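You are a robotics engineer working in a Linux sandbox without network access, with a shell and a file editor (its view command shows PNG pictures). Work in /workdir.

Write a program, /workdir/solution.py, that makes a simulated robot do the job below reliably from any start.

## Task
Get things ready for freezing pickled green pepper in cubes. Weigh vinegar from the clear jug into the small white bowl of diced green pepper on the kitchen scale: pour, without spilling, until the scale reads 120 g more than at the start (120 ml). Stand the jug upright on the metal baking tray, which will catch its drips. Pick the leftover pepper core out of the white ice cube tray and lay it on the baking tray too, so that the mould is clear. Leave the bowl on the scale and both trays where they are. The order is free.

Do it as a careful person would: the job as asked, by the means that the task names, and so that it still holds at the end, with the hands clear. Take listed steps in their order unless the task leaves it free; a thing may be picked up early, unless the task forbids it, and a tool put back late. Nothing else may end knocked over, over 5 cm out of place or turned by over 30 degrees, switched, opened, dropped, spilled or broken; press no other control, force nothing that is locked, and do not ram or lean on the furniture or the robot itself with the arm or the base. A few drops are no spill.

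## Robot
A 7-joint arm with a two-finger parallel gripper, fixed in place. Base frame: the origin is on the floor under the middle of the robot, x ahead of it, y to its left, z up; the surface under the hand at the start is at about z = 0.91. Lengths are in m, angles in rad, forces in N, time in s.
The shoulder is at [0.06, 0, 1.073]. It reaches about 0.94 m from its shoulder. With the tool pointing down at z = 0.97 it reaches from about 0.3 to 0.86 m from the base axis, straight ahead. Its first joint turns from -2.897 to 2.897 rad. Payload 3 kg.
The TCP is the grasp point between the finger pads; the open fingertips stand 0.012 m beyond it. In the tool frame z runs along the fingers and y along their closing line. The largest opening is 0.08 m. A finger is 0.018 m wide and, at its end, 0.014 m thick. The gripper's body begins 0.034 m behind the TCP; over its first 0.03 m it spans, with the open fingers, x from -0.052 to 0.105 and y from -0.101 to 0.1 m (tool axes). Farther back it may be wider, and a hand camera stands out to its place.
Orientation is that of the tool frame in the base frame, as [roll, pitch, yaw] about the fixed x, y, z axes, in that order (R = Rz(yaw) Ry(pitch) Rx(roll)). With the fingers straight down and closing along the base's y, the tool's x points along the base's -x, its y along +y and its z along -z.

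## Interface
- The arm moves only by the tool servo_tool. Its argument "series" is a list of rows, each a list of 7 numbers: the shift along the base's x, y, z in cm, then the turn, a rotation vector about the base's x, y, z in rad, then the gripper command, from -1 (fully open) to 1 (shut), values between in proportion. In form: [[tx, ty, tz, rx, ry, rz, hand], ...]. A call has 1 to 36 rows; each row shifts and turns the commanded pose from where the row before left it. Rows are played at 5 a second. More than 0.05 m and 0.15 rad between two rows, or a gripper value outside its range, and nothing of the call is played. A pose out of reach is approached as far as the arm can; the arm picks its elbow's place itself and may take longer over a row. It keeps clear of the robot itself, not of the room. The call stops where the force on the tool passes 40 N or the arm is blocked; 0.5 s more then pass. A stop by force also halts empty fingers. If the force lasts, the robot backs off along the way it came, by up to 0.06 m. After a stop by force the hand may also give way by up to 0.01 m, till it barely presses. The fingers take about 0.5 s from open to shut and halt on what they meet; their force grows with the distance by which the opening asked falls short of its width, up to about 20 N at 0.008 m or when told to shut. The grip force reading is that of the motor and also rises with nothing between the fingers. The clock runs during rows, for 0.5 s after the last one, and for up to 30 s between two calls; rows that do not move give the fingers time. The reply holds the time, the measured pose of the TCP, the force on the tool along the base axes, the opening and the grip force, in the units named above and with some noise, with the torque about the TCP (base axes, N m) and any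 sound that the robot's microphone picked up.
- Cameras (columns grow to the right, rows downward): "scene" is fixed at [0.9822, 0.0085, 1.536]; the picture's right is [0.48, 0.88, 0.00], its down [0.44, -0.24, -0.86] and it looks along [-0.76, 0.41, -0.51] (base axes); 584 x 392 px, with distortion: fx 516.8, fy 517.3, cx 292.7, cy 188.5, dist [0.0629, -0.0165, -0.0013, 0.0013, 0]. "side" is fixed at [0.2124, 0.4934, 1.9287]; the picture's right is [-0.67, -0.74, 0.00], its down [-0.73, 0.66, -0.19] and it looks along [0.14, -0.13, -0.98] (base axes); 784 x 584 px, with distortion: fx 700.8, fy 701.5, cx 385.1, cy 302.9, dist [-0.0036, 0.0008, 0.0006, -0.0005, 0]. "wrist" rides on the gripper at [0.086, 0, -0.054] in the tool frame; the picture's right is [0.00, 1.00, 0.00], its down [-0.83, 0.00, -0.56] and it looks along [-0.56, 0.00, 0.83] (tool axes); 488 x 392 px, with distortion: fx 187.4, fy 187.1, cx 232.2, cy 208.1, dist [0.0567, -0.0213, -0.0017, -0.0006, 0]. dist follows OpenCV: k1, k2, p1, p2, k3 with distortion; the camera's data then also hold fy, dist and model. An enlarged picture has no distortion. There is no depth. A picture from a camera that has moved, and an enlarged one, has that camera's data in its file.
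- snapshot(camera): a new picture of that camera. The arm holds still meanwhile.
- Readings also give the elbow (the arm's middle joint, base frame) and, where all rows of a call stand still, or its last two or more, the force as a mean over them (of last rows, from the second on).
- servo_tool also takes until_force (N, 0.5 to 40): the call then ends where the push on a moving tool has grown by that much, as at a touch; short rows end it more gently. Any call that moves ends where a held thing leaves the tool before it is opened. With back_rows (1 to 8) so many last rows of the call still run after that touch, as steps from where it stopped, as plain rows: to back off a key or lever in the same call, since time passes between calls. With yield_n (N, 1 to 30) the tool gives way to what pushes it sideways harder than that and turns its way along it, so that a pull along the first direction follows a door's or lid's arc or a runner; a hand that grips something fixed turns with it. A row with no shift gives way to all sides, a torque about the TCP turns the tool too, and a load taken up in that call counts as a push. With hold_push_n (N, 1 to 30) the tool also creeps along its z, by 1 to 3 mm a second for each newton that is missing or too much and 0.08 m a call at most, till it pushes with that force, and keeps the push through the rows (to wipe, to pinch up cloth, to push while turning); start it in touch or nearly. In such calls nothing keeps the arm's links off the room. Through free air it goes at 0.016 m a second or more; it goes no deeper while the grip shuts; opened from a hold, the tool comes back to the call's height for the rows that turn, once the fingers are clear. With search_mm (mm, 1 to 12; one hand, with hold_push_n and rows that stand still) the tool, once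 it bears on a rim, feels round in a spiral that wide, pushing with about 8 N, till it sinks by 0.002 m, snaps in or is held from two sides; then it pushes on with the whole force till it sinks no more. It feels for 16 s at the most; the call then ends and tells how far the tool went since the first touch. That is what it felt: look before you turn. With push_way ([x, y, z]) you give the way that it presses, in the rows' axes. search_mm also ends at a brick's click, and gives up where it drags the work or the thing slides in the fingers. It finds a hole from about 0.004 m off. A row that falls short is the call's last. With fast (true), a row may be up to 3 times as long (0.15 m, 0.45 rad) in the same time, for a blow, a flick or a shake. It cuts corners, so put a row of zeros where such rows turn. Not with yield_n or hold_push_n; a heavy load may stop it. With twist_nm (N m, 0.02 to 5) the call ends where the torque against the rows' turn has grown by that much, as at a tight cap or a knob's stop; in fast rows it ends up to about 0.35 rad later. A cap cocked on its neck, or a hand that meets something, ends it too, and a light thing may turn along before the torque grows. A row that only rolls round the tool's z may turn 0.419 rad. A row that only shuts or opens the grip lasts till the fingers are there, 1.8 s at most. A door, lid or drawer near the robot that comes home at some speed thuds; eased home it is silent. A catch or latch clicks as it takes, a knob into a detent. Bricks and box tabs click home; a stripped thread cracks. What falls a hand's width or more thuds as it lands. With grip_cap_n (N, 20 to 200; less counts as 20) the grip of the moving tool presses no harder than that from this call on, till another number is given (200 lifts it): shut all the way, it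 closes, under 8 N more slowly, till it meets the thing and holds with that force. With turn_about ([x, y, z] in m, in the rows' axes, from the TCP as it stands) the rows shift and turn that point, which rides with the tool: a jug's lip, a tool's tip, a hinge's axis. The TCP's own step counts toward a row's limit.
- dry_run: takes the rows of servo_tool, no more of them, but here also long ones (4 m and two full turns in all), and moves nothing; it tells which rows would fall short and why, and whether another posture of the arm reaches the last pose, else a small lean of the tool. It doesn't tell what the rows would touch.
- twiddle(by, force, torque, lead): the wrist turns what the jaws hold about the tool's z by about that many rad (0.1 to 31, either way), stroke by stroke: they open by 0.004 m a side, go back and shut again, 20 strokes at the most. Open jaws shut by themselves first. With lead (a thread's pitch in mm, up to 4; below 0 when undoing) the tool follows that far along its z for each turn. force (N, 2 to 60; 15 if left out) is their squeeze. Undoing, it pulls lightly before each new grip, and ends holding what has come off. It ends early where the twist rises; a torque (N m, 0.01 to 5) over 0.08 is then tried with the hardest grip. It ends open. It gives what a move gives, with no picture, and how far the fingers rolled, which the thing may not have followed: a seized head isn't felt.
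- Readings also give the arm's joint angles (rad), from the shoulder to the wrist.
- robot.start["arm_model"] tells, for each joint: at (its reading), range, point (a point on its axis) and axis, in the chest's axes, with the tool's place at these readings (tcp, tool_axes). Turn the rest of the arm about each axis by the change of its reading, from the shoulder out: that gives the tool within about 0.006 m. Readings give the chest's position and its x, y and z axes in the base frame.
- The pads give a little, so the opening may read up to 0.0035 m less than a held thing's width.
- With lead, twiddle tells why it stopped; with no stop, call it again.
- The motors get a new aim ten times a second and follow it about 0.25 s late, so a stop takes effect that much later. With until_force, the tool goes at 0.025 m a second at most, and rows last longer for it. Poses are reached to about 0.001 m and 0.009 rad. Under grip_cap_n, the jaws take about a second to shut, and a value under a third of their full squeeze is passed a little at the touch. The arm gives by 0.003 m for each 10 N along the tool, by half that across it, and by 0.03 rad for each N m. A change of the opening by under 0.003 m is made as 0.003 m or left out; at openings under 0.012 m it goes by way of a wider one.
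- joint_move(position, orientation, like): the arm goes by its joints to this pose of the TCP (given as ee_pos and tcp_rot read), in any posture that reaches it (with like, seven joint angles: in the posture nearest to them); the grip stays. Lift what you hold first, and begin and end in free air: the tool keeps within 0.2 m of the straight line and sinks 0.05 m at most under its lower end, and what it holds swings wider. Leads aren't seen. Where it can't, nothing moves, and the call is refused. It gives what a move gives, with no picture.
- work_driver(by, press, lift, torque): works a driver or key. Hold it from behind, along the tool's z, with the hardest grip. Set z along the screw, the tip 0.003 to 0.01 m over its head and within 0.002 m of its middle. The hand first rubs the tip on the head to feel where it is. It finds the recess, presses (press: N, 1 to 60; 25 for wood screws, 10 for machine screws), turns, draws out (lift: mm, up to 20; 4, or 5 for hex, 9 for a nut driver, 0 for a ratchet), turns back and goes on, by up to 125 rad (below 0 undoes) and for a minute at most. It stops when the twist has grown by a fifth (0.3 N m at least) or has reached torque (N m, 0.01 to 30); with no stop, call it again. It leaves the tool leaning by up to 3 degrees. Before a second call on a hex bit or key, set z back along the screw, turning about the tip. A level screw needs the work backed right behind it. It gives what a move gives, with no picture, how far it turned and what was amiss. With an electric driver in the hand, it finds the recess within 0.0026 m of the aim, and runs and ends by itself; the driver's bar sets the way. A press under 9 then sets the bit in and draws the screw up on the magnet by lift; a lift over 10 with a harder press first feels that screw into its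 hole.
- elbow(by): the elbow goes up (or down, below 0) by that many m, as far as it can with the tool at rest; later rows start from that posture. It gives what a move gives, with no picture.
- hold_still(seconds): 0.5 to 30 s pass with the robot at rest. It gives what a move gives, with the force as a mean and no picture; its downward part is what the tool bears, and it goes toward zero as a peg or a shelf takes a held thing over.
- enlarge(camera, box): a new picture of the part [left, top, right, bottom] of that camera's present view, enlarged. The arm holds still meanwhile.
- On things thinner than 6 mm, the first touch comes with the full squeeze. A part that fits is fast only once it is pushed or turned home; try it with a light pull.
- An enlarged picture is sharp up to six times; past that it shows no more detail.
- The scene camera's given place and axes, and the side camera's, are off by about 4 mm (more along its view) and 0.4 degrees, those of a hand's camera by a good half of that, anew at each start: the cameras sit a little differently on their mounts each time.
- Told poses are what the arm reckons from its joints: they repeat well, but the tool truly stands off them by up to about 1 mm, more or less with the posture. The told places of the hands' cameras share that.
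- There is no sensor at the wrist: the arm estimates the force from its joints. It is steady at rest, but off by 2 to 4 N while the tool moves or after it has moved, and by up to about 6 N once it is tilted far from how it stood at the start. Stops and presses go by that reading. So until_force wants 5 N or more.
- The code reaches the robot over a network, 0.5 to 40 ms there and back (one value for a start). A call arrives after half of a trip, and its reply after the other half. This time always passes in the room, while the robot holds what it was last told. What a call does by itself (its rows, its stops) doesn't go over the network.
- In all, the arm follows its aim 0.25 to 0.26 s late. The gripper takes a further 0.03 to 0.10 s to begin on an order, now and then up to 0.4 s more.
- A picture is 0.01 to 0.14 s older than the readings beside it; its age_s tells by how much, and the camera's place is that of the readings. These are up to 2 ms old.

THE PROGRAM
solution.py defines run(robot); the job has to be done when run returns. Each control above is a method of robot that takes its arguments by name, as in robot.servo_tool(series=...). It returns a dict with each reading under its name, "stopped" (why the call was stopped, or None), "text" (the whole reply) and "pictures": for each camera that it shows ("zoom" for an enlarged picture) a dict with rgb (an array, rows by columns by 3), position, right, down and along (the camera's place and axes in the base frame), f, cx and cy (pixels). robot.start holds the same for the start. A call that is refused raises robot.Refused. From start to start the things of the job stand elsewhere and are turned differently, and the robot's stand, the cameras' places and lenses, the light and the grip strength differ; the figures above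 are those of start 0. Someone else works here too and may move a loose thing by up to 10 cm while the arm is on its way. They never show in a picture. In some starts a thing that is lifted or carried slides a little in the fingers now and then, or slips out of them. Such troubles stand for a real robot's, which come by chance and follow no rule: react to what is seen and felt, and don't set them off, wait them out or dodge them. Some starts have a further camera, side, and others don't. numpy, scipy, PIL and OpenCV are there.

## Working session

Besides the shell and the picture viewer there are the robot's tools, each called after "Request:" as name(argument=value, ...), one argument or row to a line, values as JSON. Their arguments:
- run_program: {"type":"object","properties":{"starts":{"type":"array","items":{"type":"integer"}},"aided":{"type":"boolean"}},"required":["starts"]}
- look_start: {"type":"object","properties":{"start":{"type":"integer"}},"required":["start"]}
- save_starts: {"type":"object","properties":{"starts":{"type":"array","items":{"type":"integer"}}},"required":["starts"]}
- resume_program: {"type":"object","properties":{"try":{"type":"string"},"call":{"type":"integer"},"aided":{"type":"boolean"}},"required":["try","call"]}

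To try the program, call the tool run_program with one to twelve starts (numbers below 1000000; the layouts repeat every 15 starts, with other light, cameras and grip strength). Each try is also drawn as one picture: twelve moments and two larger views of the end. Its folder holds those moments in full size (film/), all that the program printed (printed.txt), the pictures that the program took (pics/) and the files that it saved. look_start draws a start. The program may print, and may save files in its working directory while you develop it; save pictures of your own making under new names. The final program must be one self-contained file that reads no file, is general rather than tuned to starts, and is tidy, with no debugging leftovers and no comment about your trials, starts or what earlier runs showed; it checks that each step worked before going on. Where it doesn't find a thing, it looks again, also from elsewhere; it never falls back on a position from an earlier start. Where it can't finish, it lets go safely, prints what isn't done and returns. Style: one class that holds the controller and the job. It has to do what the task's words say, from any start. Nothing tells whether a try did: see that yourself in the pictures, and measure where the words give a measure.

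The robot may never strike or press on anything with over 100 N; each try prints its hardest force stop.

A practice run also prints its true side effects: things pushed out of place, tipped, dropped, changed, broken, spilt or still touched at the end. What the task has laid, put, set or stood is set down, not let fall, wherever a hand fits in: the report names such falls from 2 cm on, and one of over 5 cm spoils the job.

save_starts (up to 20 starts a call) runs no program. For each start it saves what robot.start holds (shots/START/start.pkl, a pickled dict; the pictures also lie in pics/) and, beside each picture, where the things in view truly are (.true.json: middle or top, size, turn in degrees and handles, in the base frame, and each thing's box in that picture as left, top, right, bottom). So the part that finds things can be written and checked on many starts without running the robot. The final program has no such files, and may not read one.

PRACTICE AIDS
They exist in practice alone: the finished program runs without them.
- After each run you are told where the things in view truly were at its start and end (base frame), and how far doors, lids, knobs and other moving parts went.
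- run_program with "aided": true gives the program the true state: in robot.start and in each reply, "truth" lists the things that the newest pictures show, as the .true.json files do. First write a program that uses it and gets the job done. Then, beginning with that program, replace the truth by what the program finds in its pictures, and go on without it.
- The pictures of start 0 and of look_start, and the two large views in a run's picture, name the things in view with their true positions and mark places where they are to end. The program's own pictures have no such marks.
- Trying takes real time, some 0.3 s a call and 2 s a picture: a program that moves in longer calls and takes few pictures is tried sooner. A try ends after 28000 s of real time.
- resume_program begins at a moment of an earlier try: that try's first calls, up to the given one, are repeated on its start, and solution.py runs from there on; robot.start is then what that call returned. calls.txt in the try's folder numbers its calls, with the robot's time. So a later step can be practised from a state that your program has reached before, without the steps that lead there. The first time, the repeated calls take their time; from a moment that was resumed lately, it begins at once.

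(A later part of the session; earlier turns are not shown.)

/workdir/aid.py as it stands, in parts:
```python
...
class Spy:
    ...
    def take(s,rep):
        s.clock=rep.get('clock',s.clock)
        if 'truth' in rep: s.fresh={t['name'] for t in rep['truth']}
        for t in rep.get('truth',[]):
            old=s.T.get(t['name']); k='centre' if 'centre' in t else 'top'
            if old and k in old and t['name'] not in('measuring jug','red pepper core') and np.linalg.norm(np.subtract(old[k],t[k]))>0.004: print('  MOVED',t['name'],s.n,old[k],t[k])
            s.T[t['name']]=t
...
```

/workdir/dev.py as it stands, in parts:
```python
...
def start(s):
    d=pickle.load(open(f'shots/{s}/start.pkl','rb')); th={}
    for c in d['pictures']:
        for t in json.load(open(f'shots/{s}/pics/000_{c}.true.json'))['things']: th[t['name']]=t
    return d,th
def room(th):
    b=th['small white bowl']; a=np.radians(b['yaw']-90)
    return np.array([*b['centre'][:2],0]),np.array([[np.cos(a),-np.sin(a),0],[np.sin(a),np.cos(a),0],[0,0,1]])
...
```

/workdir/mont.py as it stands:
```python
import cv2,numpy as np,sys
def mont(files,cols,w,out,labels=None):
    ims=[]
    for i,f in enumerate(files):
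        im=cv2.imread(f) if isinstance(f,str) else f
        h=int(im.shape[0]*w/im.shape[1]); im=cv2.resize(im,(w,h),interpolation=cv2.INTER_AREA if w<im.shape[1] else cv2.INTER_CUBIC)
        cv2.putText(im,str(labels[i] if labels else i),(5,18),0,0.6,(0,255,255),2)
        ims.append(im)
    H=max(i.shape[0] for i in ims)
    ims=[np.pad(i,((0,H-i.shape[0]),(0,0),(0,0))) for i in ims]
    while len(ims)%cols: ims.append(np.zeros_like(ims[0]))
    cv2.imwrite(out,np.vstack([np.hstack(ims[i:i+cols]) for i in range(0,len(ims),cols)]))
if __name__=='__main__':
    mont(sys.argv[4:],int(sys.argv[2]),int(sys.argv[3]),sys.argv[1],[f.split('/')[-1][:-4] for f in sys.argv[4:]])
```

```bash
cd /workdir && sed -i "s/t\['name'\] not in('measuring jug','red pepper core')/t['name'] not in('measuring jug','red pepper core','green pepper chunk')/" aid.py && grep -v "pepper chunk" runs/015_start8/out.txt | sed 's/np.complex128//g' | cut -c1-260
```

```text
[0 0s] survey p [0.0922, 0.3673, 1.3027] w 0.0799 g 0.0 F [0.0, 0.0, 0.0]
[0 0s]  match mould 0.85 [(0.7, 4, 0), (0.35, 34, 0), (0.34, 36, 0)]
[0 0s]  match mould 0.85 [(0.78, 5, 0), (0.38, 29, 0), (0.29, 49, 0)]
[0 0s]  match mould 0.85 [(0.84, 3, 0), (0.46, 35, 0), (0.4, 34, 0)]
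[0 0s]  match tray 0.85 [(0.93, 3, 0), (0.45, 257, -89), (0.35, 331, 88)]
[0 0s]  match tray 0.85 [(0.81, 7, 0), (0.47, 294, -6), (0.35, 598, 4)]
[0 0s]  match tray 0.85 [(0.91, 2, 0), (0.3, 516, 0), (0.3, 66, -1)]
[0 0s]  match scale 0.85 [(0.69, 5, 0), (0.5, 34, -90), (0.5, 34, -90)]
[0 0s]  match scale 0.85 [(0.38, 9, 0), (0.25, 621, -98), (0.24, 633, 82)]
[0 0s]  match scale 0.85 [(0.76, 2, 0), (0.41, 3, -180), (0.4, 42, -178)]
[3 9s]  match scale 0.12 [(0.66, 7, 0), (0.34, 32, -180), (0.25, 16, -66)]
[4 9s]  match mould 0.12 [(0.74, 5, 0), (0.74, 5, 0), (0.41, 38, 0)]
[5 9s]  match tray 0.12 [(0.92, 3, 0), (0.28, 49, 0), (0.28, 49, 0)]
[6 9s]  match tray 0.12 [(0.91, 3, 0), (0.28, 49, 0), (0.28, 68, 0)]

[6 9s] pick_core p [0.3783, 0.2797, 1.2996] w 0.0799 g 0.1 F [0.6, 1.6, 1.4]
[8 12s]  core ((6+5j), -6) ([0.203, 0.399, 0.958], -140.0, 21) True
[11 14s]  core ((8+3j), 15) ([0.203, 0.399, 0.958], -140.0, 21) True

[19 24s] lay_core p [0.1972, 0.3918, 0.9783] w 0.0392 g 11.4 F [1.1, 1.6, -0.3]

[22 27s] release_here p [0.3418, 0.2404, 0.9569] w 0.0392 g 11.1 F [1.1, 2.9, 0.1]
  !! 23 29.5 stopped in row 7: the force on the tool changed by as much as was asked; the com [] [0.3417, 0.2409, 0.9333] [1.3, 2.1, -0.9] [1.178, -0.33, -0.515, 2.789, -0.255, 0.66, 0.302]

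[26 33s] core_is_on_tray p [0.3418, 0.2414, 1.1898] w 0.0644 g 0.0 F [0.9, 1.3, 2.2]
[28 34s]  core ((6+5j), 0) ([0.346, 0.244, 0.931], -141.0, 1) True
[29 34s]  match tray 0.12 [(0.86, 3, 0), (0.3, 50, 0), (0.26, 68, 0)]
[32 37s]  match scale 0.12 [(0.6, 5, 0), (0.35, 33, 179), (0.24, 22, 68)]

[32 37s] settle p [0.3901, 0.4693, 1.1897] w 0.0799 g 0.1 F [0.3, 1.0, 0.6]
0.0:69 
[36 39s] grip_jug p [0.3899, 0.4693, 1.1896] w 0.0799 g 0.0 F [0.3, 1.1, 0.5]
[39 42s]  match jug 0.45 [(0.56, 8, -1), (0.31, 9, 137), (0.25, 297, -132)]
[42 46s]  match jug 0.12 [(0.65, 5, -1), (0.3, 6, 71), (0.18, 61, -20)]
[45 46s]  bottle (0.029-0.313j)
[50 52s]  match jug 0.012 [(0.47, 5, -1)]

[53 58s] lift_jug p [0.4875, 0.3904, 1.0258] w 0.022 g 17.1 F [2.3, 0.8, 0.4]
[60 75s]  hold True exp 67.0 got [52.7, -1.9, -2.6, 0.8] true [53.0, -1.2, -2.5, -0.7] w 0.022
[62 77s]  hold True exp 64.7 got [66.4, 1.1, -1.5, 1.9] true [65.2, -2.9, -2.7, -0.2] w 0.022

[63 78s] come_to_bowl p [0.5241, 0.2867, 1.142] w 0.022 g 35.8 F [2.9, 0.2, -3.0]
[64 78s]  match bowl 0.12 [(0.81, 2, 0), (0.2, 33, 0), (0.17, 76, 0)]
[67 84s]  hold True exp 66.4 got [67.6, 0.1, -0.4, 1.9] true [67.4, -1.6, -1.9, -0.7] w 0.022
[68 84s]  match bowl 0.12 [(0.65, 2, 0), (0.13, 38, 0), (0.13, 62, 0)]

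[69 85s] pour_portion p [0.5411, 0.4299, 1.1631] w 0.022 g 35.9 F [1.0, -0.4, -3.0]
[86 91s]  hold True exp 67.6 got [68.1, 1.4, -2.3, 1.1] true [66.8, -2.6, -2.2, -0.8] w 0.022
[103 97s]  hold True exp 68.1 got [68.1, 1.5, -1.5, 1.5] true [67.4, -1.9, -1.7, -0.9] w 0.022

[110 101s] settle p [0.5229, 0.4489, 1.1748] w 0.022 g 36.4 F [1.7, 2.4, -4.0]
[115 103s]  hold True exp 68.1 got [67.9, 1.1, -2.6, 1.1] true [67.2, -1.9, -1.1, -0.2] w 0.022

[116 104s] pour_portion p [0.5168, 0.4562, 1.1779] w 0.022 g 35.5 F [1.6, -0.2, -2.4]

[125 108s] settle p [0.524, 0.4464, 1.175] w 0.022 g 35.8 F [1.2, 0.6, -3.3]
[130 110s]  hold True exp 67.9 got [66.4, -1.6, -7.5, 1.5] true [66.8, -2.5, -2.1, -0.3] w 0.022

[131 111s] pour_portion p [0.5178, 0.4537, 1.181] w 0.022 g 35.7 F [1.3, 2.7, -3.2]

[146 117s] settle p [0.5232, 0.4477, 1.1796] w 0.022 g 35.5 F [0.4, 2.0, -4.0]
61.0:191 
[150 119s] stand_jug p [0.5231, 0.4479, 1.1794] w 0.022 g 35.2 F [0.3, 2.0, -4.1]
[154 124s]  match tray 0.12 [(0.52, 1, 0), (0.26, 22, 0), (0.21, 75, 0)]
[157 129s]  hold True exp 66.4 got [67.6, 0.6, -3.0, 1.5] true [66.6, -2.8, -2.0, -0.1] w 0.022

[162 140s] jug_is_on_tray p [0.4325, 0.1195, 1.1897] w 0.0601 g 0.0 F [2.5, 0.4, 0.1]
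[164 143s]  match jug 0.12 [(0.52, 4, 2), (0.52, 4, 3), (0.24, 110, 136)]
[165 143s]  match tray 0.12 [(0.81, 4, 0), (0.3, 32, 0), (0.27, 46, 0)]
The scale reads 122 g more than at the start.
cpu 12.671085777 clock 143.1 calls 165
```

```bash
cd /workdir && grep -v "pepper chunk" runs/015_start9/out.txt | sed 's/np.complex128//g' | cut -c1-240 | head -130
```

```text
[0 0s] survey p [0.391, -0.2272, 1.2827] w 0.08 g 0.0 F [0.0, 0.0, 0.0]
[0 0s]  match tray 0.85 [(0.81, 7, 0), (0.38, 344, 74), (0.29, 406, -16)]
[0 0s]  match tray 0.85 [(0.37, 356, 74), (0.29, 462, 75), (0.25, 538, 89)]
[0 0s]  match tray 0.85 [(0.9, 1, 0), (0.23, 455, 79), (0.22, 66, 1)]
[0 0s]  match mould 0.85 [(0.57, 10, 1), (0.26, 25, 1), (0.2, 1046, -33)]
[0 0s]  match mould 0.85 [(0.76, 5, 0), (0.51, 38, 0), (0.38, 31, 0)]
[0 0s]  match mould 0.85 [(0.35, 3, 0), (0.27, 38, -1), (0.12, 112, 1)]
[0 0s]  match scale 0.85 [(0.55, 10, 0), (0.49, 20, -88), (0.36, 30, 176)]
[0 0s]  match scale 0.85 [(0.57, 9, 0), (0.39, 31, -180), (0.39, 31, 180)]
[0 0s]  match scale 0.85 [(0.79, 3, 0), (0.48, 41, 178), (0.39, 33, -90)]
[3 8s]  match scale 0.12 [(0.6, 8, 0), (0.35, 29, -180), (0.26, 28, -162)]
[4 8s]  match mould 0.12 [(0.74, 4, 0), (0.41, 39, 0), (0.39, 30, -1)]
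[5 8s]  match tray 0.12 [(0.87, 3, 0), (0.41, 26, 0), (0.23, 49, 0)]
[6 8s]  match tray 0.12 [(0.87, 3, 0), (0.43, 24, 0), (0.22, 67, -90)]

[6 8s] pick_core p [0.2856, -0.2917, 1.3008] w 0.08 g 0.0 F [-0.5, -0.2, -1.8]
[9 12s]  core ((6+2j), -7) ([0.438, -0.129, 0.958], 130.0, 21) True
[13 16s]  core ((8-0j), 19) ([0.438, -0.129, 0.958], 130.0, 21) True

[21 26s] lay_core p [0.432, -0.1221, 0.977] w 0.0393 g 10.9 F [-1.2, -1.3, -4.0]
  !! 23 29.4 stopped in row 1: the arm was blocked; the commanded pose is now the measured on ['the forearm leant on something, up to 93 N', 'hardest press of base, trunk or arm so far: 60 N', 'stops so far: 1'] [0.4212, -0.1335, 0.9772] [0
[23 29s] TROUBLE RuntimeError('stopped in row 1: the arm was blocked; the commanded pose is now the measured one') play ['clear_mould', 'f', 'lay_core', 'move', 'play']

[23 29s] let_go p [0.4212, -0.1335, 0.9772] w 0.0393 g 11.0 F [0.6, 0.5, -2.6]

[23 29s] release_here p [0.4212, -0.1335, 0.9772] w 0.0393 g 11.0 F [0.6, 0.5, -2.6]
  !! 24 31.1 stopped in row 6: the force on the tool changed by as much as was asked; the com ['hardest press of base, trunk or arm so far: 60 N', 'stops so far: 1'] [0.4215, -0.1335, 0.9611] [-1.0, -1.0, -3.0] [-1.456, -0.691, 1.145, 2.672
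  !! 25 32.2 None ['hardest press of base, trunk or arm so far: 60 N', 'stops so far: 1'] [0.4215, -0.1335, 0.9611] [-1.0, -1.0, -2.7] [-1.456, -0.691, 1.145, 2.672, 0.782, 0.97, 0.079]
  !! 26 33.6 None ['hardest press of base, trunk or arm so far: 60 N', 'stops so far: 1'] [0.4207, -0.1327, 1.0998] [-0.5, 0.7, -2.6] [-1.388, -0.85, 0.848, 2.475, 0.614, 1.358, 0.119]
  !! 27 34.9 None ['hardest press of base, trunk or arm so far: 60 N', 'stops so far: 1'] [0.4213, -0.1345, 1.191] [1.5, 2.8, -1.1] [-1.415, -0.834, 0.742, 2.265, 0.524, 1.564, 0.141]
  !! 28 35.8 None ['hardest press of base, trunk or arm so far: 60 N', 'stops so far: 1'] [0.4213, -0.1345, 1.1906] [1.5, 2.8, -1.1] [-1.415, -0.834, 0.742, 2.265, 0.524, 1.564, 0.141]
[29 36s]  match tray 0.12 [(0.76, 7, 0), (0.31, 26, 0), (0.25, 61, -90)]

[29 36s] pick_core p [0.4213, -0.1345, 1.1906] w 0.0644 g 0.0 F [1.5, 2.8, -1.1]
  !! 30 37.1 None ['hardest press of base, trunk or arm so far: 60 N', 'stops so far: 1'] [0.3775, -0.1789, 1.1898] [0.9, 2.2, -0.1] [-1.438, -0.834, 0.646, 2.325, 0.464, 1.545, 0.024]
  !! 31 38.0 None ['hardest press of base, trunk or arm so far: 60 N', 'stops so far: 1'] [0.4181, -0.2219, 1.1896] [-2.2, 3.2, 1.0] [-1.464, -0.616, 0.703, 2.197, 0.386, 1.449, -0.122]
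[32 38s]  core ((5+2j), -3) ([0.425, -0.137, 0.959], 129.0, 3) True
  !! 33 39.3 None ['hardest press of base, trunk or arm so far: 60 N', 'stops so far: 1'] [0.4194, -0.1331, 1.19] [-1.2, -1.8, -2.2] [-1.386, -0.827, 0.726, 2.274, 0.511, 1.552, 0.093]
  !! 34 40.9 None ['hardest press of base, trunk or arm so far: 60 N', 'stops so far: 1'] [0.4205, -0.1343, 1.03] [-2.1, 0.3, 0.8] [-1.377, -0.777, 0.955, 2.597, 0.677, 1.162, 0.051]
[35 41s]  core ((8-0j), 4) ([0.425, -0.137, 0.959], 129.0, 3) True
  !! 36 41.6 None ['hardest press of base, trunk or arm so far: 60 N', 'stops so far: 1'] [0.4207, -0.1303, 1.0007] [-0.7, 0.7, 0.3] [-1.374, -0.735, 1.011, 2.641, 0.707, 1.073, 0.047]
  !! 37 43.8 None ['hardest press of base, trunk or arm so far: 60 N', 'stops so far: 1'] [0.4202, -0.1311, 0.96] [0.2, 1.6, -0.7] [-1.421, -0.661, 1.117, 2.684, 0.754, 0.944, 0.033]
  !! 38 44.9 None ['hardest press of base, trunk or arm so far: 60 N', 'stops so far: 1'] [0.4202, -0.1311, 0.9599] [0.2, 1.6, -0.7] [-1.421, -0.661, 1.117, 2.684, 0.754, 0.944, 0.031]
  !! 39 45.9 None ['hardest press of base, trunk or arm so far: 60 N', 'stops so far: 1'] [0.4202, -0.1311, 0.9599] [0.2, 1.6, -0.7] [-1.421, -0.661, 1.117, 2.684, 0.754, 0.944, 0.031]
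  !! 40 46.8 None ['hardest press of base, trunk or arm so far: 60 N', 'stops so far: 1'] [0.4202, -0.1311, 0.9599] [0.2, 1.6, -0.8] [-1.421, -0.661, 1.117, 2.684, 0.754, 0.944, 0.031]
  !! 41 47.7 None ['hardest press of base, trunk or arm so far: 60 N', 'stops so far: 1'] [0.4202, -0.1311, 0.9599] [0.3, 1.7, -0.7] [-1.421, -0.661, 1.117, 2.684, 0.754, 0.944, 0.031]
  !! 42 48.9 None ['hardest press of base, trunk or arm so far: 60 N', 'stops so far: 1'] [0.4202, -0.1311, 0.9599] [0.2, 1.7, -0.8] [-1.421, -0.661, 1.117, 2.684, 0.754, 0.944, 0.031]
  !! 43 49.8 None ['hardest press of base, trunk or arm so far: 60 N', 'stops so far: 1'] [0.4198, -0.1301, 0.9779] [1.0, 0.5, -3.6] [-1.389, -0.698, 1.063, 2.669, 0.733, 1.002, 0.042]

[43 50s] lay_core p [0.4198, -0.1301, 0.9779] w 0.0393 g 11.1 F [1.0, 0.5, -3.6]
  !! 45 52.4 None ['hardest press of base, trunk or arm so far: 60 N', 'stops so far: 1'] [0.2056, -0.2243, 0.9777] [0.3, 0.3, -1.8] [-1.489, -0.939, 0.59, 3.011, 0.545, 1.054, -0.464]
  !! 46 53.3 None ['hardest press of base, trunk or arm so far: 60 N', 'stops so far: 1'] [0.2062, -0.2244, 0.9562] [-1.0, -0.7, -1.6] [-1.557, -0.922, 0.714, 3.032, 0.665, 1.011, -0.531]

[46 53s] release_here p [0.2062, -0.2244, 0.9562] w 0.0393 g 11.2 F [-1.0, -0.7, -1.6]
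  !! 47 55.5 stopped in row 7: the force on the tool changed by as much as was asked; the com ['hardest press of base, trunk or arm so far: 60 N', 'stops so far: 1'] [0.2063, -0.2243, 0.9321] [-0.5, -0.2, -0.7] [-1.717, -0.974, 0.956, 3.032
  !! 48 56.6 None ['hardest press of base, trunk or arm so far: 60 N', 'stops so far: 1'] [0.2062, -0.2243, 0.9321] [-0.7, -0.3, -0.5] [-1.717, -0.974, 0.956, 3.032, 0.902, 1.044, -0.675]
  !! 49 58.1 None ['hardest press of base, trunk or arm so far: 60 N', 'stops so far: 1'] [0.207, -0.2243, 1.1012] [-1.2, 0.6, -2.2] [-1.791, -1.183, 0.593, 2.738, 0.546, 1.525, -0.63]
  !! 50 59.3 None ['hardest press of base, trunk or arm so far: 60 N', 'stops so far: 1'] [0.2235, -0.2517, 1.1901] [-1.8, -0.9, -2.0] [-1.878, -1.038, 0.546, 2.452, 0.464, 1.646, -0.6]

[50 59s] core_is_on_tray p [0.2235, -0.2517, 1.1901] w 0.0642 g 0.3 F [-1.8, -0.9, -2.0]
  !! 51 60.7 None ['hardest press of base, trunk or arm so far: 60 N', 'stops so far: 1'] [0.2488, -0.2673, 1.1897] [-2.3, 0.6, -0.2] [-1.859, -0.955, 0.592, 2.402, 0.471, 1.602, -0.679]
[52 61s]  core ((7+0j), 0) ([0.211, -0.23, 0.931], 129.0, 1) True
[53 61s]  match tray 0.12 [(0.83, 3, 0), (0.25, 64, -90), (0.16, 80, 0)]
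  !! 54 63.2 None ['hardest press of base, trunk or arm so far: 60 N', 'stops so far: 1'] [0.5085, -0.3126, 1.1901] [-1.7, 1.2, -1.4] [-2.255, -0.557, 1.332, 1.794, 0.541, 1.504, -0.216]
[55 63s]  match scale 0.12 [(0.57, 5, 0), (0.33, 32, 179), (0.25, 29, -127)]

[55 63s] settle p [0.5085, -0.3126, 1.1901] w 0.08 g 0.0 F [-1.7, 1.2, -1.4]
  !! 56 64.6 None ['hardest press of base, trunk or arm so far: 60 N', 'stops so far: 1'] [0.5082, -0.3126, 1.1898] [-1.7, 1.1, -1.5] [-2.253, -0.559, 1.33, 1.796, 0.541, 1.503, -0.216]
  !! 58 65.7 None ['hardest press of base, trunk or arm so far: 60 N', 'stops so far: 1'] [0.5082, -0.3126, 1.1898] [-1.6, 1.1, -1.5] [-2.253, -0.559, 1.33, 1.796, 0.541, 1.503, -0.216]
0.0:69 
[59 66s] grip_jug p [0.5082, -0.3126, 1.1898] w 0.08 g 0.1 F [-1.6, 1.1, -1.5]
  !! 60 67.7 None ['hardest press of base, trunk or arm so far: 60 N', 'stops so far: 1'] [0.2846, -0.288, 1.2993] [2.1, 0.8, -2.5] [-1.937, -0.771, 0.606, 1.998, 0.424, 1.792, -0.59]
[62 68s]  match jug 0.45 [(0.42, 6, -1), (0.27, 315, -125), (0.16, 189, 127)]
  !! 63 70.5 None ['hardest press of base, trunk or arm so far: 60 N', 'stops so far: 1'] [0.3038, -0.5707, 1.1896] [-1.2, 1.4, -1.1] [-2.03, 0.332, 1.037, 1.506, -0.284, 1.471, -0.199]
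  !! 64 71.2 None ['hardest press of base, trunk or arm so far: 60 N', 'stops so far: 1'] [0.3039, -0.5678, 1.1893] [-0.5, 0.6, -1.3] [-2.039, 0.319, 1.04, 1.518, -0.274, 1.464, -0.204]
[65 71s]  match jug 0.12 [(0.65, 4, -2), (0.27, 4, 68), (0.19, 140, -178)]
[68 71s]  bottle (0.082-0.356j)
  !! 70 75.1 None ['hardest press of base, trunk or arm so far: 60 N', 'stops so far: 1'] [0.3714, -0.504, 1.1909] [-1.9, -1.6, -0.7] [-2.225, 0.384, 1.435, 1.628, -0.386, 1.466, -1.541]
  !! 71 75.9 None ['hardest press of base, trunk or arm so far: 60 N', 'stops so far: 1'] [0.3709, -0.5049, 1.1908] [-1.7, -0.8, -0.4] [-2.22, 0.387, 1.429, 1.625, -0.387, 1.468, -1.539]
  !! 72 77.0 None ['hardest press of base, trunk or arm so far: 60 N', 'stops so far: 1'] [0.3709, -0.5044, 1.1092] [-1.8, 0.2, 0.2] [-2.229, 0.41, 1.382, 1.813, -0.424, 1.276, -1.511]
[73 77s]  match jug 0.012 [(0.56, 2, 0)]
  !! 74 78.0 None ['hardest press of base, trunk or arm so far: 60 N', 'stops so far: 1'] [0.3687, -0.5056, 1.078] [-1.0, 0.0, -0.5] [-2.227, 0.456, 1.368, 1.869, -0.468, 1.211, -1.524]
  !! 75 80.6 None ['hardest press of base, trunk or arm so far: 60 N', 'stops so far: 1'] [0.3696, -0.5046, 1.0267] [-3.7, -2.1, -0.9] [-2.168, 0.496, 1.283, 1.939, -0.525, 1.107, -1.489]
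  !! 76 82.7 None ['hardest press of base, trunk or arm so far: 60 N', 'stops so far: 1'] [0.3696, -0.5051, 1.0265] [-3.7, -2.0, -1.5] [-2.166, 0.497, 1.281, 1.937, -0.525, 1.108, -1.491]

[76 83s] lift_jug p [0.3696, -0.5051, 1.0265] w 0.0221 g 19.7 F [-3.7, -2.0, -1.5]
  !! 77 85.0 None ['hardest press of base, trunk or arm so far: 60 N', 'stops so far: 1'] [0.3524, -0.5237, 1.0616] [-1.2, 1.5, -5.0] [-2.21, 0.49, 1.316, 1.861, -0.506, 1.196, -1.545]
  !! 78 87.7 None ['hardest press of base, trunk or arm so far: 60 N', 'stops so far: 1'] [0.3513, -0.5237, 1.1014] [0.5, -1.6, -6.6] [-2.241, 0.45, 1.361, 1.799, -0.454, 1.271, -1.58]
  !! 79 89.1 None ['hardest press of base, trunk or arm so far: 60 N', 'stops so far: 1'] [0.3515, -0.5238, 1.1426] [-0.1, -2.5, -7.0] [-2.244, 0.421, 1.386, 1.717, -0.415, 1.36, -1.606]
  !! 80 91.0 None ['hardest press of base, trunk or arm so far: 60 N', 'stops so far: 1'] [0.3241, -0.4459, 1.1419] [-1.6, -1.3, -5.8] [-2.735, 0.532, 1.918, 2.012, -0.504, 1.354, -1.471]
  !! 81 96.6 None ['hardest press of base, trunk or arm so far: 60 N', 'stops so far: 1'] [0.3239, -0.4459, 1.1415] [-1.0, -1.2, -3.6] [-2.768, 0.476, 1.927, 2.011, -0.457, 1.34, 1.864]
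  !! 82 100.0 None ['hardest press of base, trunk or arm so far: 60 N', 'stops so far: 1'] [0.3257, -0.4455, 1.1421] [-2.0, -0.1, -5.2] [-2.719, 0.777, 1.813, 2.025, -0.209, 1.265, 1.761]
[83 100s]  hold True exp 67.0 got [66.1, 0.8, -6.4, 0.4] true [65.8, -1.7, -3.2, -0.8] w 0.0218
  !! 84 101.3 None ['hardest press of base, trunk or arm so far: 60 N', 'stops so far: 1'] [0.3253, -0.446, 1.1416] [-1.2, 0.0, -5.3] [-2.717, 0.777, 1.812, 2.023, -0.209, 1.265, 1.759]

[84 101s] come_to_bowl p [0.3253, -0.446, 1.1416] w 0.0218 g 32.9 F [-1.2, 0.0, -5.3]
[85 101s]  match bowl 0.12 [(0.69, 3, 0), (0.21, 27, 0), (0.12, 75, 0)]
  !! 86 103.3 None ['hardest press of base, trunk or arm so far: 60 N', 'stops so far: 1'] [0.3258, -0.4459, 1.1591] [-1.4, 0.2, -7.7] [-2.857, 0.724, 1.965, 2.119, -0.347, 1.129, 1.772]
  !! 87 105.7 None ['hardest press of base, trunk or arm so far: 60 N', 'stops so far: 1'] [0.4628, -0.4717, 1.1593] [-1.1, 0.1, -6.0] [-2.276, 0.552, 1.566, 1.826, -0.255, 1.065, 1.827]
[88 106s]  hold True exp 66.1 got [67.8, 3.9, -1.9, 1.6] true [66.3, -1.2, -3.6, -0.4] w 0.0218
[89 106s]  match bowl 0.12 [(0.63, 1, 0), (0.17, 55, 0), (0.11, 66, 0)]
  !! 90 106.9 None ['hardest press of base, trunk or arm so far: 60 N', 'stops so far: 1'] [0.4687, -0.4676, 1.1579] [-1.7, 0.5, -4.9] [-2.244, 0.445, 1.511, 1.826, -0.201, 1.058, 1.803]

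[90 107s] pour_portion p [0.4687, -0.4676, 1.1579] w 0.0218 g 33.0 F [-1.7, 0.5, -4.9]
  !! 91 107.6 None ['hardest press of base, trunk or arm so far: 60 N', 'stops so far: 1'] [0.4716, -0.465, 1.1598] [-0.4, 1.0, -5.2] [-2.227, 0.419, 1.501, 1.817, -0.211, 1.07, 1.822]
  !! 93 108.4 None ['hardest press of base, trunk or arm so far: 60 N', 'stops so far: 1'] [0.4743, -0.4618, 1.1617] [-1.5, -0.3, -4.3] [-2.204, 0.368, 1.473, 1.812, -0.188, 1.075, 1.82]
  !! 95 109.4 None ['hardest press of base, trunk or arm so far: 60 N', 'stops so far: 1'] [0.4781, -0.4587, 1.1633] [-1.2, 0.9, -4.6] [-2.187, 0.346, 1.463, 1.808, -0.202, 1.08, 1.836]
  !! 97 110.2 None ['hardest press of base, trunk or arm so far: 60 N', 'stops so far: 1'] [0.4811, -0.4558, 1.1657] [-1.1, 0.7, -4.7] [-2.161, 0.325, 1.445, 1.798, -0.216, 1.094, 1.859]
  !! 99 111.0 None ['hardest press of base, trunk or arm so far: 60 N', 'stops so far: 1'] [0.4839, -0.4534, 1.1671] [0.2, -0.9, -5.9] [-2.131, 0.307, 1.424, 1.789, -0.236, 1.108, 1.873]
  !! 101 111.8 None ['hardest press of base, trunk or arm so far: 60 N', 'stops so far: 1'] [0.4879, -0.4501, 1.1687] [-1.0, 0.8, -6.1] [-2.098, 0.291, 1.403, 1.78, -0.255, 1.122, 1.899]
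  !! 103 112.8 None ['hardest press of base, trunk or arm so far: 60 N', 'stops so far: 1'] [0.4913, -0.447, 1.171] [-2.7, -0.8, -6.2] [-2.059, 0.278, 1.379, 1.766, -0.279, 1.141, 1.925]
  !! 105 113.6 None ['hardest press of base, trunk or arm so far: 60 N', 'stops so far: 1'] [0.492, -0.4458, 1.1706] [-2.0, 0.6, -5.2] [-2.051, 0.265, 1.365, 1.768, -0.267, 1.138, 1.92]
[107 114s]  hold True exp 67.8 got [67.4, 2.2, -3.8, 0.9] true [66.3, -2.3, -2.4, -0.5] w 0.0218
  !! 108 114.6 None ['hardest press of base, trunk or arm so far: 60 N', 'stops so far: 1'] [0.4917, -0.4455, 1.172] [-1.6, -0.5, -6.0] [-2.051, 0.26, 1.367, 1.768, -0.267, 1.141, 1.92]
  !! 110 115.4 None ['hardest press of base, trunk or arm so far: 60 N', 'stops so far: 1'] [0.4919, -0.4454, 1.172] [-1.5, -0.3, -5.9] [-2.051, 0.26, 1.367, 1.768, -0.267, 1.14, 1.92]
  !! 112 116.2 None ['hardest press of base, trunk or arm so far: 60 N', 'stops so far: 1'] [0.4925, -0.4451, 1.1723] [-1.4, 0.2, -6.2] [-2.047, 0.26, 1.363, 1.766, -0.269, 1.141, 1.922]
  !! 114 116.9 None ['hardest press of base, trunk or arm so far: 60 N', 'stops so far: 1'] [0.4932, -0.4444, 1.173] [-0.4, 0.3, -6.0] [-2.032, 0.262, 1.354, 1.759, -0.279, 1.154, 1.929]
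  !! 116 117.7 None ['hardest press of base, trunk or arm so far: 60 N', 'stops so far: 1'] [0.4944, -0.4437, 1.1734] [-0.8, 1.0, -5.8] [-2.023, 0.26, 1.349, 1.756, -0.286, 1.155, 1.934]
  !! 118 118.5 None ['hardest press of base, trunk or arm so far: 60 N', 'stops so far: 1'] [0.495, -0.4429, 1.1732] [-0.5, 1.3, -5.7] [-2.007, 0.262, 1.339, 1.751, -0.295, 1.168, 1.941]
  !! 120 119.3 None ['hardest press of base, trunk or arm so far: 60 N', 'stops so far: 1'] [0.4962, -0.4416, 1.1743] [-1.2, 1.0, -5.8] [-2.004, 0.257, 1.339, 1.751, -0.3, 1.166, 1.944]
  !! 122 120.1 None ['hardest press of base, trunk or arm so far: 60 N', 'stops so far: 1'] [0.4967, -0.4407, 1.1741] [-1.4, 0.9, -5.8] [-2.004, 0.251, 1.339, 1.754, -0.304, 1.164, 1.948]
[124 120s]  hold True exp 67.4 got [67.1, 2.8, -3.8, 1.2] true [66.4, -0.9, -2.3, -0.6] w 0.0218
  !! 125 121.1 None ['hardest press of base, trunk or arm so far: 60 N', 'stops so far: 1'] [0.4967, -0.4409, 1.174] [-1.4, 1.3, -5.4] [-1.986, 0.255, 1.326, 1.745, -0.316, 1.176, 1.953]
  !! 127 121.8 None ['hardest press of base, trunk or arm so far: 60 N', 'stops so far: 1'] [0.4976, -0.4403, 1.1742] [-0.9, 1.6, -5.1] [-1.977, 0.251, 1.321, 1.745, -0.321, 1.176, 1.965]
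  !! 129 122.8 None ['hardest press of base, trunk or arm so far: 60 N', 'stops so far: 1'] [0.4878, -0.4492, 1.171] [0.6, 1.5, -4.5] [-2.028, 0.218, 1.304, 1.775, -0.188, 1.122, 1.859]

[129 123s] settle p [0.4878, -0.4492, 1.171] w 0.0218 g 32.9 F [0.6, 1.5, -4.5]
  !! 130 123.9 None ['hardest press of base, trunk or arm so far: 60 N', 'stops so far: 1'] [0.488, -0.4489, 1.1712] [0.6, 1.6, -4.9] [-2.028, 0.218, 1.306, 1.775, -0.188, 1.124, 1.859]
  !! 132 125.0 None ['hardest press of base, trunk or arm so far: 60 N', 'stops so far: 1'] [0.488, -0.4489, 1.1712] [0.6, 1.5, -4.8] [-2.028, 0.218, 1.306, 1.775, -0.188, 1.124, 1.859]
```

View /workdir/runs/015_start9/film.png

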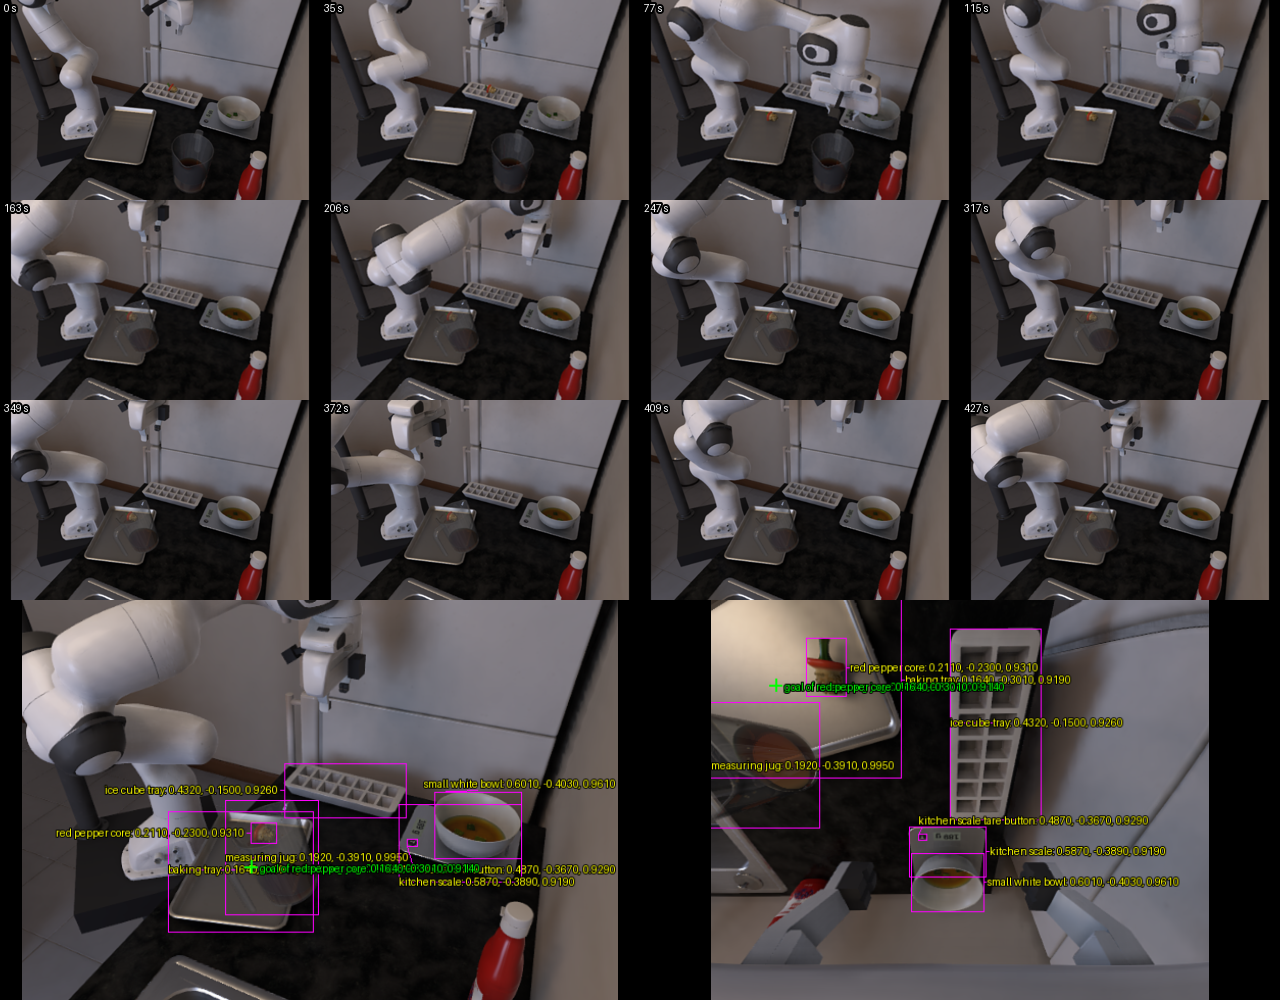

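```bash
cd /workdir && grep -v "pepper chunk" runs/015_start9/out.txt | sed "s/np.complex128//g; s/\['hardest press[^]]*\]//" | cut -c1-240 | sed -n '/stand_jug/,/jug_is_on_tray/p' | head -40; grep -n "forearm\|leant" runs/015_start9/out.txt | cut -c1-400; head -30 runs/015_start9/calls.txt | cut -c1-200; ls runs/015_start9 runs/015_start9/film; grep -v "pepper chunk" runs/015_start8/out.txt | grep -c "!!"
```

```text
[156 137s] stand_jug p [0.4861, -0.4498, 1.1721] w 0.0218 g 33.1 F [0.4, -1.0, -3.1]
  !! 157 138.2 None  [0.463, -0.4731, 1.1578] [-1.0, -0.8, -3.2] [-2.231, 0.33, 1.412, 1.831, 0.038, 1.038, 1.632]
  !! 158 140.5 None  [0.3314, -0.45, 1.1584] [0.6, -1.2, -1.9] [-2.857, 0.667, 1.948, 2.103, -0.274, 1.112, 1.723]
  !! 159 142.4 None  [0.3318, -0.4503, 1.158] [-1.2, -0.7, -3.9] [-2.709, 0.705, 1.799, 1.972, -0.124, 1.29, 1.709]
[160 142s]  match tray 0.12 [(0.51, 5, 0), (0.33, 25, 0), (0.31, 18, 0)]
  !! 161 144.9 None ['out of reach, approached as far as the arm can: row 8 (row 8: joint 1, 7 at its end (1 is at the shoulder); short by 0.015 m and 0.0 rad)', 'hardest press of base, trunk or arm so far: 60 N', 'stops so far: 1'] [0.2759
  !! 162 145.9 None  [0.2763, -0.3599, 1.1508] [-0.7, -2.6, -4.5] [-2.859, 1.241, 2.054, 2.281, -0.506, 1.41, 2.072]
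[163 146s]  hold True exp 66.6 got [73.7, 6.9, 3.4, 1.6] true [66.6, -0.7, -3.5, -0.5] w 0.0218
  !! 164 146.8 None ['out of reach, approached as far as the arm can: row 1 (row 1: joint 1, 7 at its end (1 is at the shoulder); short by 0.006 m and 0.0 rad)', 'hardest press of base, trunk or arm so far: 60 N', 'stops so far: 1'] [0.2757
  !! 165 150.9 None  [0.1699, -0.4305, 1.0794] [-0.5, -1.8, 2.3] [-2.859, 1.623, 1.957, 2.168, -0.833, 1.705, 2.009]
  !! 166 152.5 None  [0.1701, -0.4302, 1.0796] [0.6, -0.8, -0.5] [-2.857, 1.62, 1.957, 2.164, -0.829, 1.707, 2.011]
  !! 167 154.0 None  [0.1403, -0.4509, 1.1372] [-2.3, -0.4, -1.7] [-2.85, 1.484, 2.019, 2.007, -0.71, 1.772, 1.936]
  !! 168 155.5 None  [0.14, -0.4508, 1.191] [-1.8, -1.5, -1.8] [-2.845, 1.182, 2.162, 2.018, -0.939, 1.88, 1.934]

[168 156s] jug_is_on_tray p [0.14, -0.4508, 1.191] w 0.0599 g 0.1 F [-1.8, -1.5, -1.8]
107:  !! 23 29.4 stopped in row 1: the arm was blocked; the commanded pose is now the measured on ['the forearm leant on something, up to 93 N', 'hardest press of base, trunk or arm so far: 60 N', 'stops so far: 1'] [0.4212, -0.1335, 0.9772] [0.6, 0.5, -2.6] [-1.44, -0.73, 1.103, 2.658, 0.77, 1.026, 0.079]
1 6.2 s servo_tool
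2 7.9 s servo_tool
3 7.9 s enlarge
4 8.3 s enlarge
5 8.8 s enlarge
6 9.2 s enlarge
7 11.1 s servo_tool
8 11.8 s servo_tool
9 11.9 s enlarge
10 13.0 s servo_tool
11 14.7 s servo_tool
12 16.2 s servo_tool
13 16.2 s enlarge
14 17.1 s servo_tool
15 20.0 s servo_tool
16 21.2 s servo_tool
17 22.6 s servo_tool
18 23.5 s servo_tool
19 24.5 s servo_tool
20 25.4 s servo_tool
21 26.3 s servo_tool
22 26.4 s dry_run
23 29.4 s servo_tool
24 31.1 s servo_tool
25 32.2 s servo_tool
26 33.6 s servo_tool
27 34.9 s servo_tool
28 35.8 s servo_tool
29 35.8 s enlarge
30 37.1 s servo_tool
runs/015_start9:
calls.txt
film
film.png
log.pkl
out.txt
pics
printed.txt
solution.py

runs/015_start9/film:
00_0s.png
01_35s.png
02_77s.png
03_115s.png
04_163s.png
05_206s.png
06_247s.png
07_317s.png
08_349s.png
09_372s.png
10_409s.png
11_427s.png
1
```

```bash
cd /workdir && python3 - <<'E'
from dev import *
for s in range(30):
    d,th=start(s); o,R=room(th); sh=np.array(d['chest position'])+[0.06,0,0]
    print(s,'q',d['joint angles'],'elbow',np.round((np.array(d['elbow'])-o)@R,2),'sh',np.round((sh-o)@R,2),'tcp',np.round((np.array(d['ee_pos'])-o)@R,2),'roomyaw',round(np.degrees(np.arctan2(R[1,0],R[0,0]))))
print(d['arm_model']['range'])
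E
cat ik.py
```

```text
0 q [0.04, -0.524, 0.089, 2.019, 0.045, 1.642, 0.12] elbow [-0.78 -0.14  1.39] sh [-0.72 -0.21  1.07] tcp [-0.41 -0.43  1.29] roomyaw 45
1 q [1.178, -0.185, 0.002, 1.799, 0.0, 1.527, 1.18] elbow [-0.64 -0.14  1.4 ] sh [-0.66 -0.15  1.07] tcp [-0.2   0.04  1.26] roomyaw 45
2 q [0.887, -0.11, 0.01, 1.693, 0.0, 1.559, 0.897] elbow [-0.71 -0.2   1.4 ] sh [-0.75 -0.2   1.07] tcp [-0.24 -0.14  1.27] roomyaw 45
3 q [1.253, -0.23, 0.03, 1.796, 0.007, 1.574, 1.283] elbow [-0.71 -0.2   1.4 ] sh [-0.72 -0.21  1.07] tcp [-0.3   0.02  1.28] roomyaw 45
4 q [1.14, -0.463, 0.037, 2.119, 0.016, 1.485, 1.173] elbow [-0.74 -0.17  1.39] sh [-0.67 -0.15  1.07] tcp [-0.3   0.01  1.24] roomyaw 45
5 q [0.038, -0.492, 0.021, 2.147, 0.01, 1.487, 0.056] elbow [-0.74 -0.1   1.39] sh [-0.68 -0.15  1.07] tcp [-0.38 -0.42  1.23] roomyaw 45
6 q [1.129, -0.623, -0.03, 2.262, -0.017, 1.504, 1.107] elbow [-0.76 -0.24  1.38] sh [-0.65 -0.2   1.07] tcp [-0.3  -0.1   1.23] roomyaw 45
7 q [0.407, -0.374, 0.07, 1.92, 0.024, 1.595, 0.471] elbow [-0.75 -0.18  1.4 ] sh [-0.72 -0.2   1.07] tcp [-0.3  -0.32  1.28] roomyaw 45
8 q [1.236, -0.552, 0.168, 2.002, 0.087, 1.684, 1.389] elbow [-0.78 -0.13  1.38] sh [-0.69 -0.1   1.07] tcp [-0.41  0.13  1.3 ] roomyaw 45
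9 q [-0.442, -0.464, -0.117, 1.993, -0.052, 1.613, -0.548] elbow [-0.73 -0.13  1.39] sh [-0.67 -0.1   1.07] tcp [-0.27 -0.02  1.28] roomyaw -45
10 q [-0.042, -0.428, -0.077, 1.932, -0.031, 1.637, -0.115] elbow [-0.73 -0.11  1.39] sh [-0.67 -0.11  1.07] tcp [-0.27 -0.17  1.3 ] roomyaw 0
11 q [0.227, -0.415, 0.075, 2.005, 0.03, 1.55, 0.293] elbow [-0.7  -0.17  1.4 ] sh [-0.64 -0.16  1.07] tcp [-0.24 -0.03  1.26] roomyaw 0
12 q [0.424, -0.229, 0.049, 1.752, 0.01, 1.618, 0.471] elbow [-0.73 -0.15  1.4 ] sh [-0.74 -0.15  1.07] tcp [-0.29 -0.3   1.29] roomyaw 45
13 q [1.162, -0.55, 0.244, 2.124, 0.127, 1.555, 1.37] elbow [-0.78 -0.12  1.38] sh [-0.69 -0.1   1.07] tcp [-0.39  0.15  1.25] roomyaw 45
14 q [1.065, -0.209, 0.492, 1.592, 0.099, 1.735, 1.566] elbow [-0.75  0.06  1.4 ] sh [-0.78  0.03  1.07] tcp [-0.3   0.07  1.33] roomyaw 90
15 q [1.065, -0.766, 0.419, 2.236, 0.284, 1.623, 1.389] elbow [-0.89 -0.22  1.35] sh [-0.72 -0.21  1.07] tcp [-0.51  0.07  1.25] roomyaw 45
16 q [0.792, -0.182, 0.03, 1.676, 0.007, 1.648, 0.826] elbow [-0.64 -0.15  1.4 ] sh [-0.66 -0.15  1.07] tcp [-0.17 -0.13  1.3 ] roomyaw 45
17 q [0.817, -0.133, 0.014, 1.674, 0.002, 1.6, 0.829] elbow [-0.71 -0.2   1.4 ] sh [-0.75 -0.2   1.07] tcp [-0.24 -0.18  1.28] roomyaw 45
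18 q [0.579, -0.384, 0.047, 2.035, 0.017, 1.491, 0.623] elbow [-0.76 -0.2   1.4 ] sh [-0.72 -0.21  1.07] tcp [-0.29 -0.27  1.24] roomyaw 45
19 q [0.55, -0.298, 0.054, 1.813, 0.014, 1.627, 0.6] elbow [-0.69 -0.14  1.4 ] sh [-0.67 -0.15  1.07] tcp [-0.23 -0.23  1.3 ] roomyaw 45
20 q [1.185, -0.405, 0.243, 1.861, 0.094, 1.674, 1.419] elbow [-0.74 -0.15  1.4 ] sh [-0.68 -0.15  1.07] tcp [-0.37  0.13  1.31] roomyaw 45
21 q [0.094, -0.262, 0.04, 1.873, 0.009, 1.529, 0.133] elbow [-0.65 -0.2   1.4 ] sh [-0.65 -0.2   1.07] tcp [-0.27 -0.49  1.26] roomyaw 45
22 q [1.271, -0.272, 0.171, 1.965, 0.047, 1.443, 1.429] elbow [-0.73 -0.19  1.4 ] sh [-0.72 -0.2   1.07] tcp [-0.35  0.1   1.23] roomyaw 45
23 q [0.077, -0.597, 0.091, 2.075, 0.051, 1.66, 0.157] elbow [-0.77 -0.03  1.38] sh [-0.69 -0.1   1.07] tcp [-0.39 -0.29  1.29] roomyaw 45
24 q [-1.271, -0.297, -0.038, 1.861, -0.01, 1.576, -1.307] elbow [-0.68 -0.09  1.4 ] sh [-0.67 -0.1   1.07] tcp [-0.27 -0.33  1.28] roomyaw -45
25 q [-0.342, -0.487, -0.04, 1.997, -0.019, 1.634, -0.379] elbow [-0.74 -0.09  1.39] sh [-0.67 -0.11  1.07] tcp [-0.31 -0.26  1.29] roomyaw 0
26 q [0.661, -0.428, 0.082, 1.922, 0.033, 1.646, 0.738] elbow [-0.69 -0.19  1.39] sh [-0.64 -0.16  1.07] tcp [-0.35  0.13  1.3 ] roomyaw 0
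27 q [-0.016, -0.639, -0.007, 2.149, -0.005, 1.63, -0.021] elbow [-0.83 -0.07  1.38] sh [-0.74 -0.15  1.07] tcp [-0.51 -0.4   1.27] roomyaw 45
28 q [0.766, -0.178, 0.016, 1.841, 0.003, 1.478, 0.782] elbow [-0.66 -0.1   1.4 ] sh [-0.68 -0.1   1.07] tcp [-0.18 -0.1   1.24] roomyaw 45
29 q [0.981, -0.161, 0.005, 1.77, 0.0, 1.531, 0.986] elbow [-0.75  0.01  1.4 ] sh [-0.78  0.03  1.07] tcp [-0.36 -0.25  1.26] roomyaw 90
[[-2.86234, 2.86234], [-1.72788, 1.72788], [-2.86234, 2.86234], [0.10472, 3.03687], [-2.86234, 2.86234], [-0.57596, 3.12414], [-3.64774, 2.07694]]
from dev import *
from base import *
class Arm:
    def __init__(s,st):
        m=st['arm_model']; s.at=np.array(m['at']); s.lim=np.array(m['range']); o=np.array(st['chest position'])
        s.pt=np.array(m['point'])+o; s.ax=np.array(m['axis']); s.ax/=np.linalg.norm(s.ax,axis=1)[:,None]; s.tcp=np.array(m['tcp'])+o; s.R=np.array(m['tool_axes']).T
    def fk(s,q):
        Rs=Rot.from_rotvec(s.ax*(q-s.at)[:,None]).as_matrix()
        R=np.eye(3);t=np.zeros(3);P=[];A=[]
        for i in range(7):
            P.append(R@s.pt[i]+t);A.append(R@s.ax[i]); t=t+R@(s.pt[i]-Rs[i]@s.pt[i]); R=R@Rs[i]
        return R@s.tcp+t,R@s.R,np.array(P),np.array(A)
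    def ik(s,p,R,q,n=60,q3=None):
        q=np.array(q,float)
        for _ in range(n):
            t,M,P,A=s.fk(q); e=np.r_[p-t,0.3*Rot.from_matrix(R@M.T).as_rotvec()]
            J=np.vstack([np.cross(A,t-P).T,0.3*A.T])
            if q3 is not None: J=np.vstack([J,[0,0,0.1,0,0,0,0]]); e=np.r_[e,0.1*(q3-q[2])]
            d=J.T@np.linalg.solve(J@J.T+1e-4*np.eye(len(e)),e); q+=d*min(1,0.3/np.abs(d).max())
        return q,np.linalg.norm(e[:6])
if __name__=='__main__':
  for s in range(15):
    d,th=start(s);o,Rm=room(th);arm=Arm(d); ra=np.arctan2(Rm[1,0],Rm[0,0])
    j=th['measuring jug'];a=np.radians(j['yaw']);H=rz(a);g=np.array([*j['centre'][:2],0.91])+H@[0.0795,0,0.116]
    def sol(p,R):
        az=np.arctan2(p[1],p[0]-0.06); y=np.arctan2(R[1,0],R[0,0]); q7=(np.pi-(y-az)+3.93)%(2*np.pi)-3.93
        q,e=arm.ik(p,R,[az,0.3,0,1.6,0,1.2,q7],q3=0); return ('%5.2f %5.2f %5.2f %5.2f'%tuple(q[[3,4,5,6]]))+(' X' if e>1e-3 else '  ')
    out=f'{s:2d} grip {sol(g,rz(a)@DOWN)}'
    for al,roll in[(75,0),(80,10),(90,10),(90,15)]:
        F=rz(ra+np.radians(al)); R=F@rx(-np.radians(roll))@rz(np.pi)@DOWN
        lip=np.array([*o[:2],1.025])+F@[-0.015,0.01,0]; P=lip-F@rx(-np.radians(roll))@[0.09,0,-0.143]
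        out+=' | '+sol(P,R)
    print(out)
```

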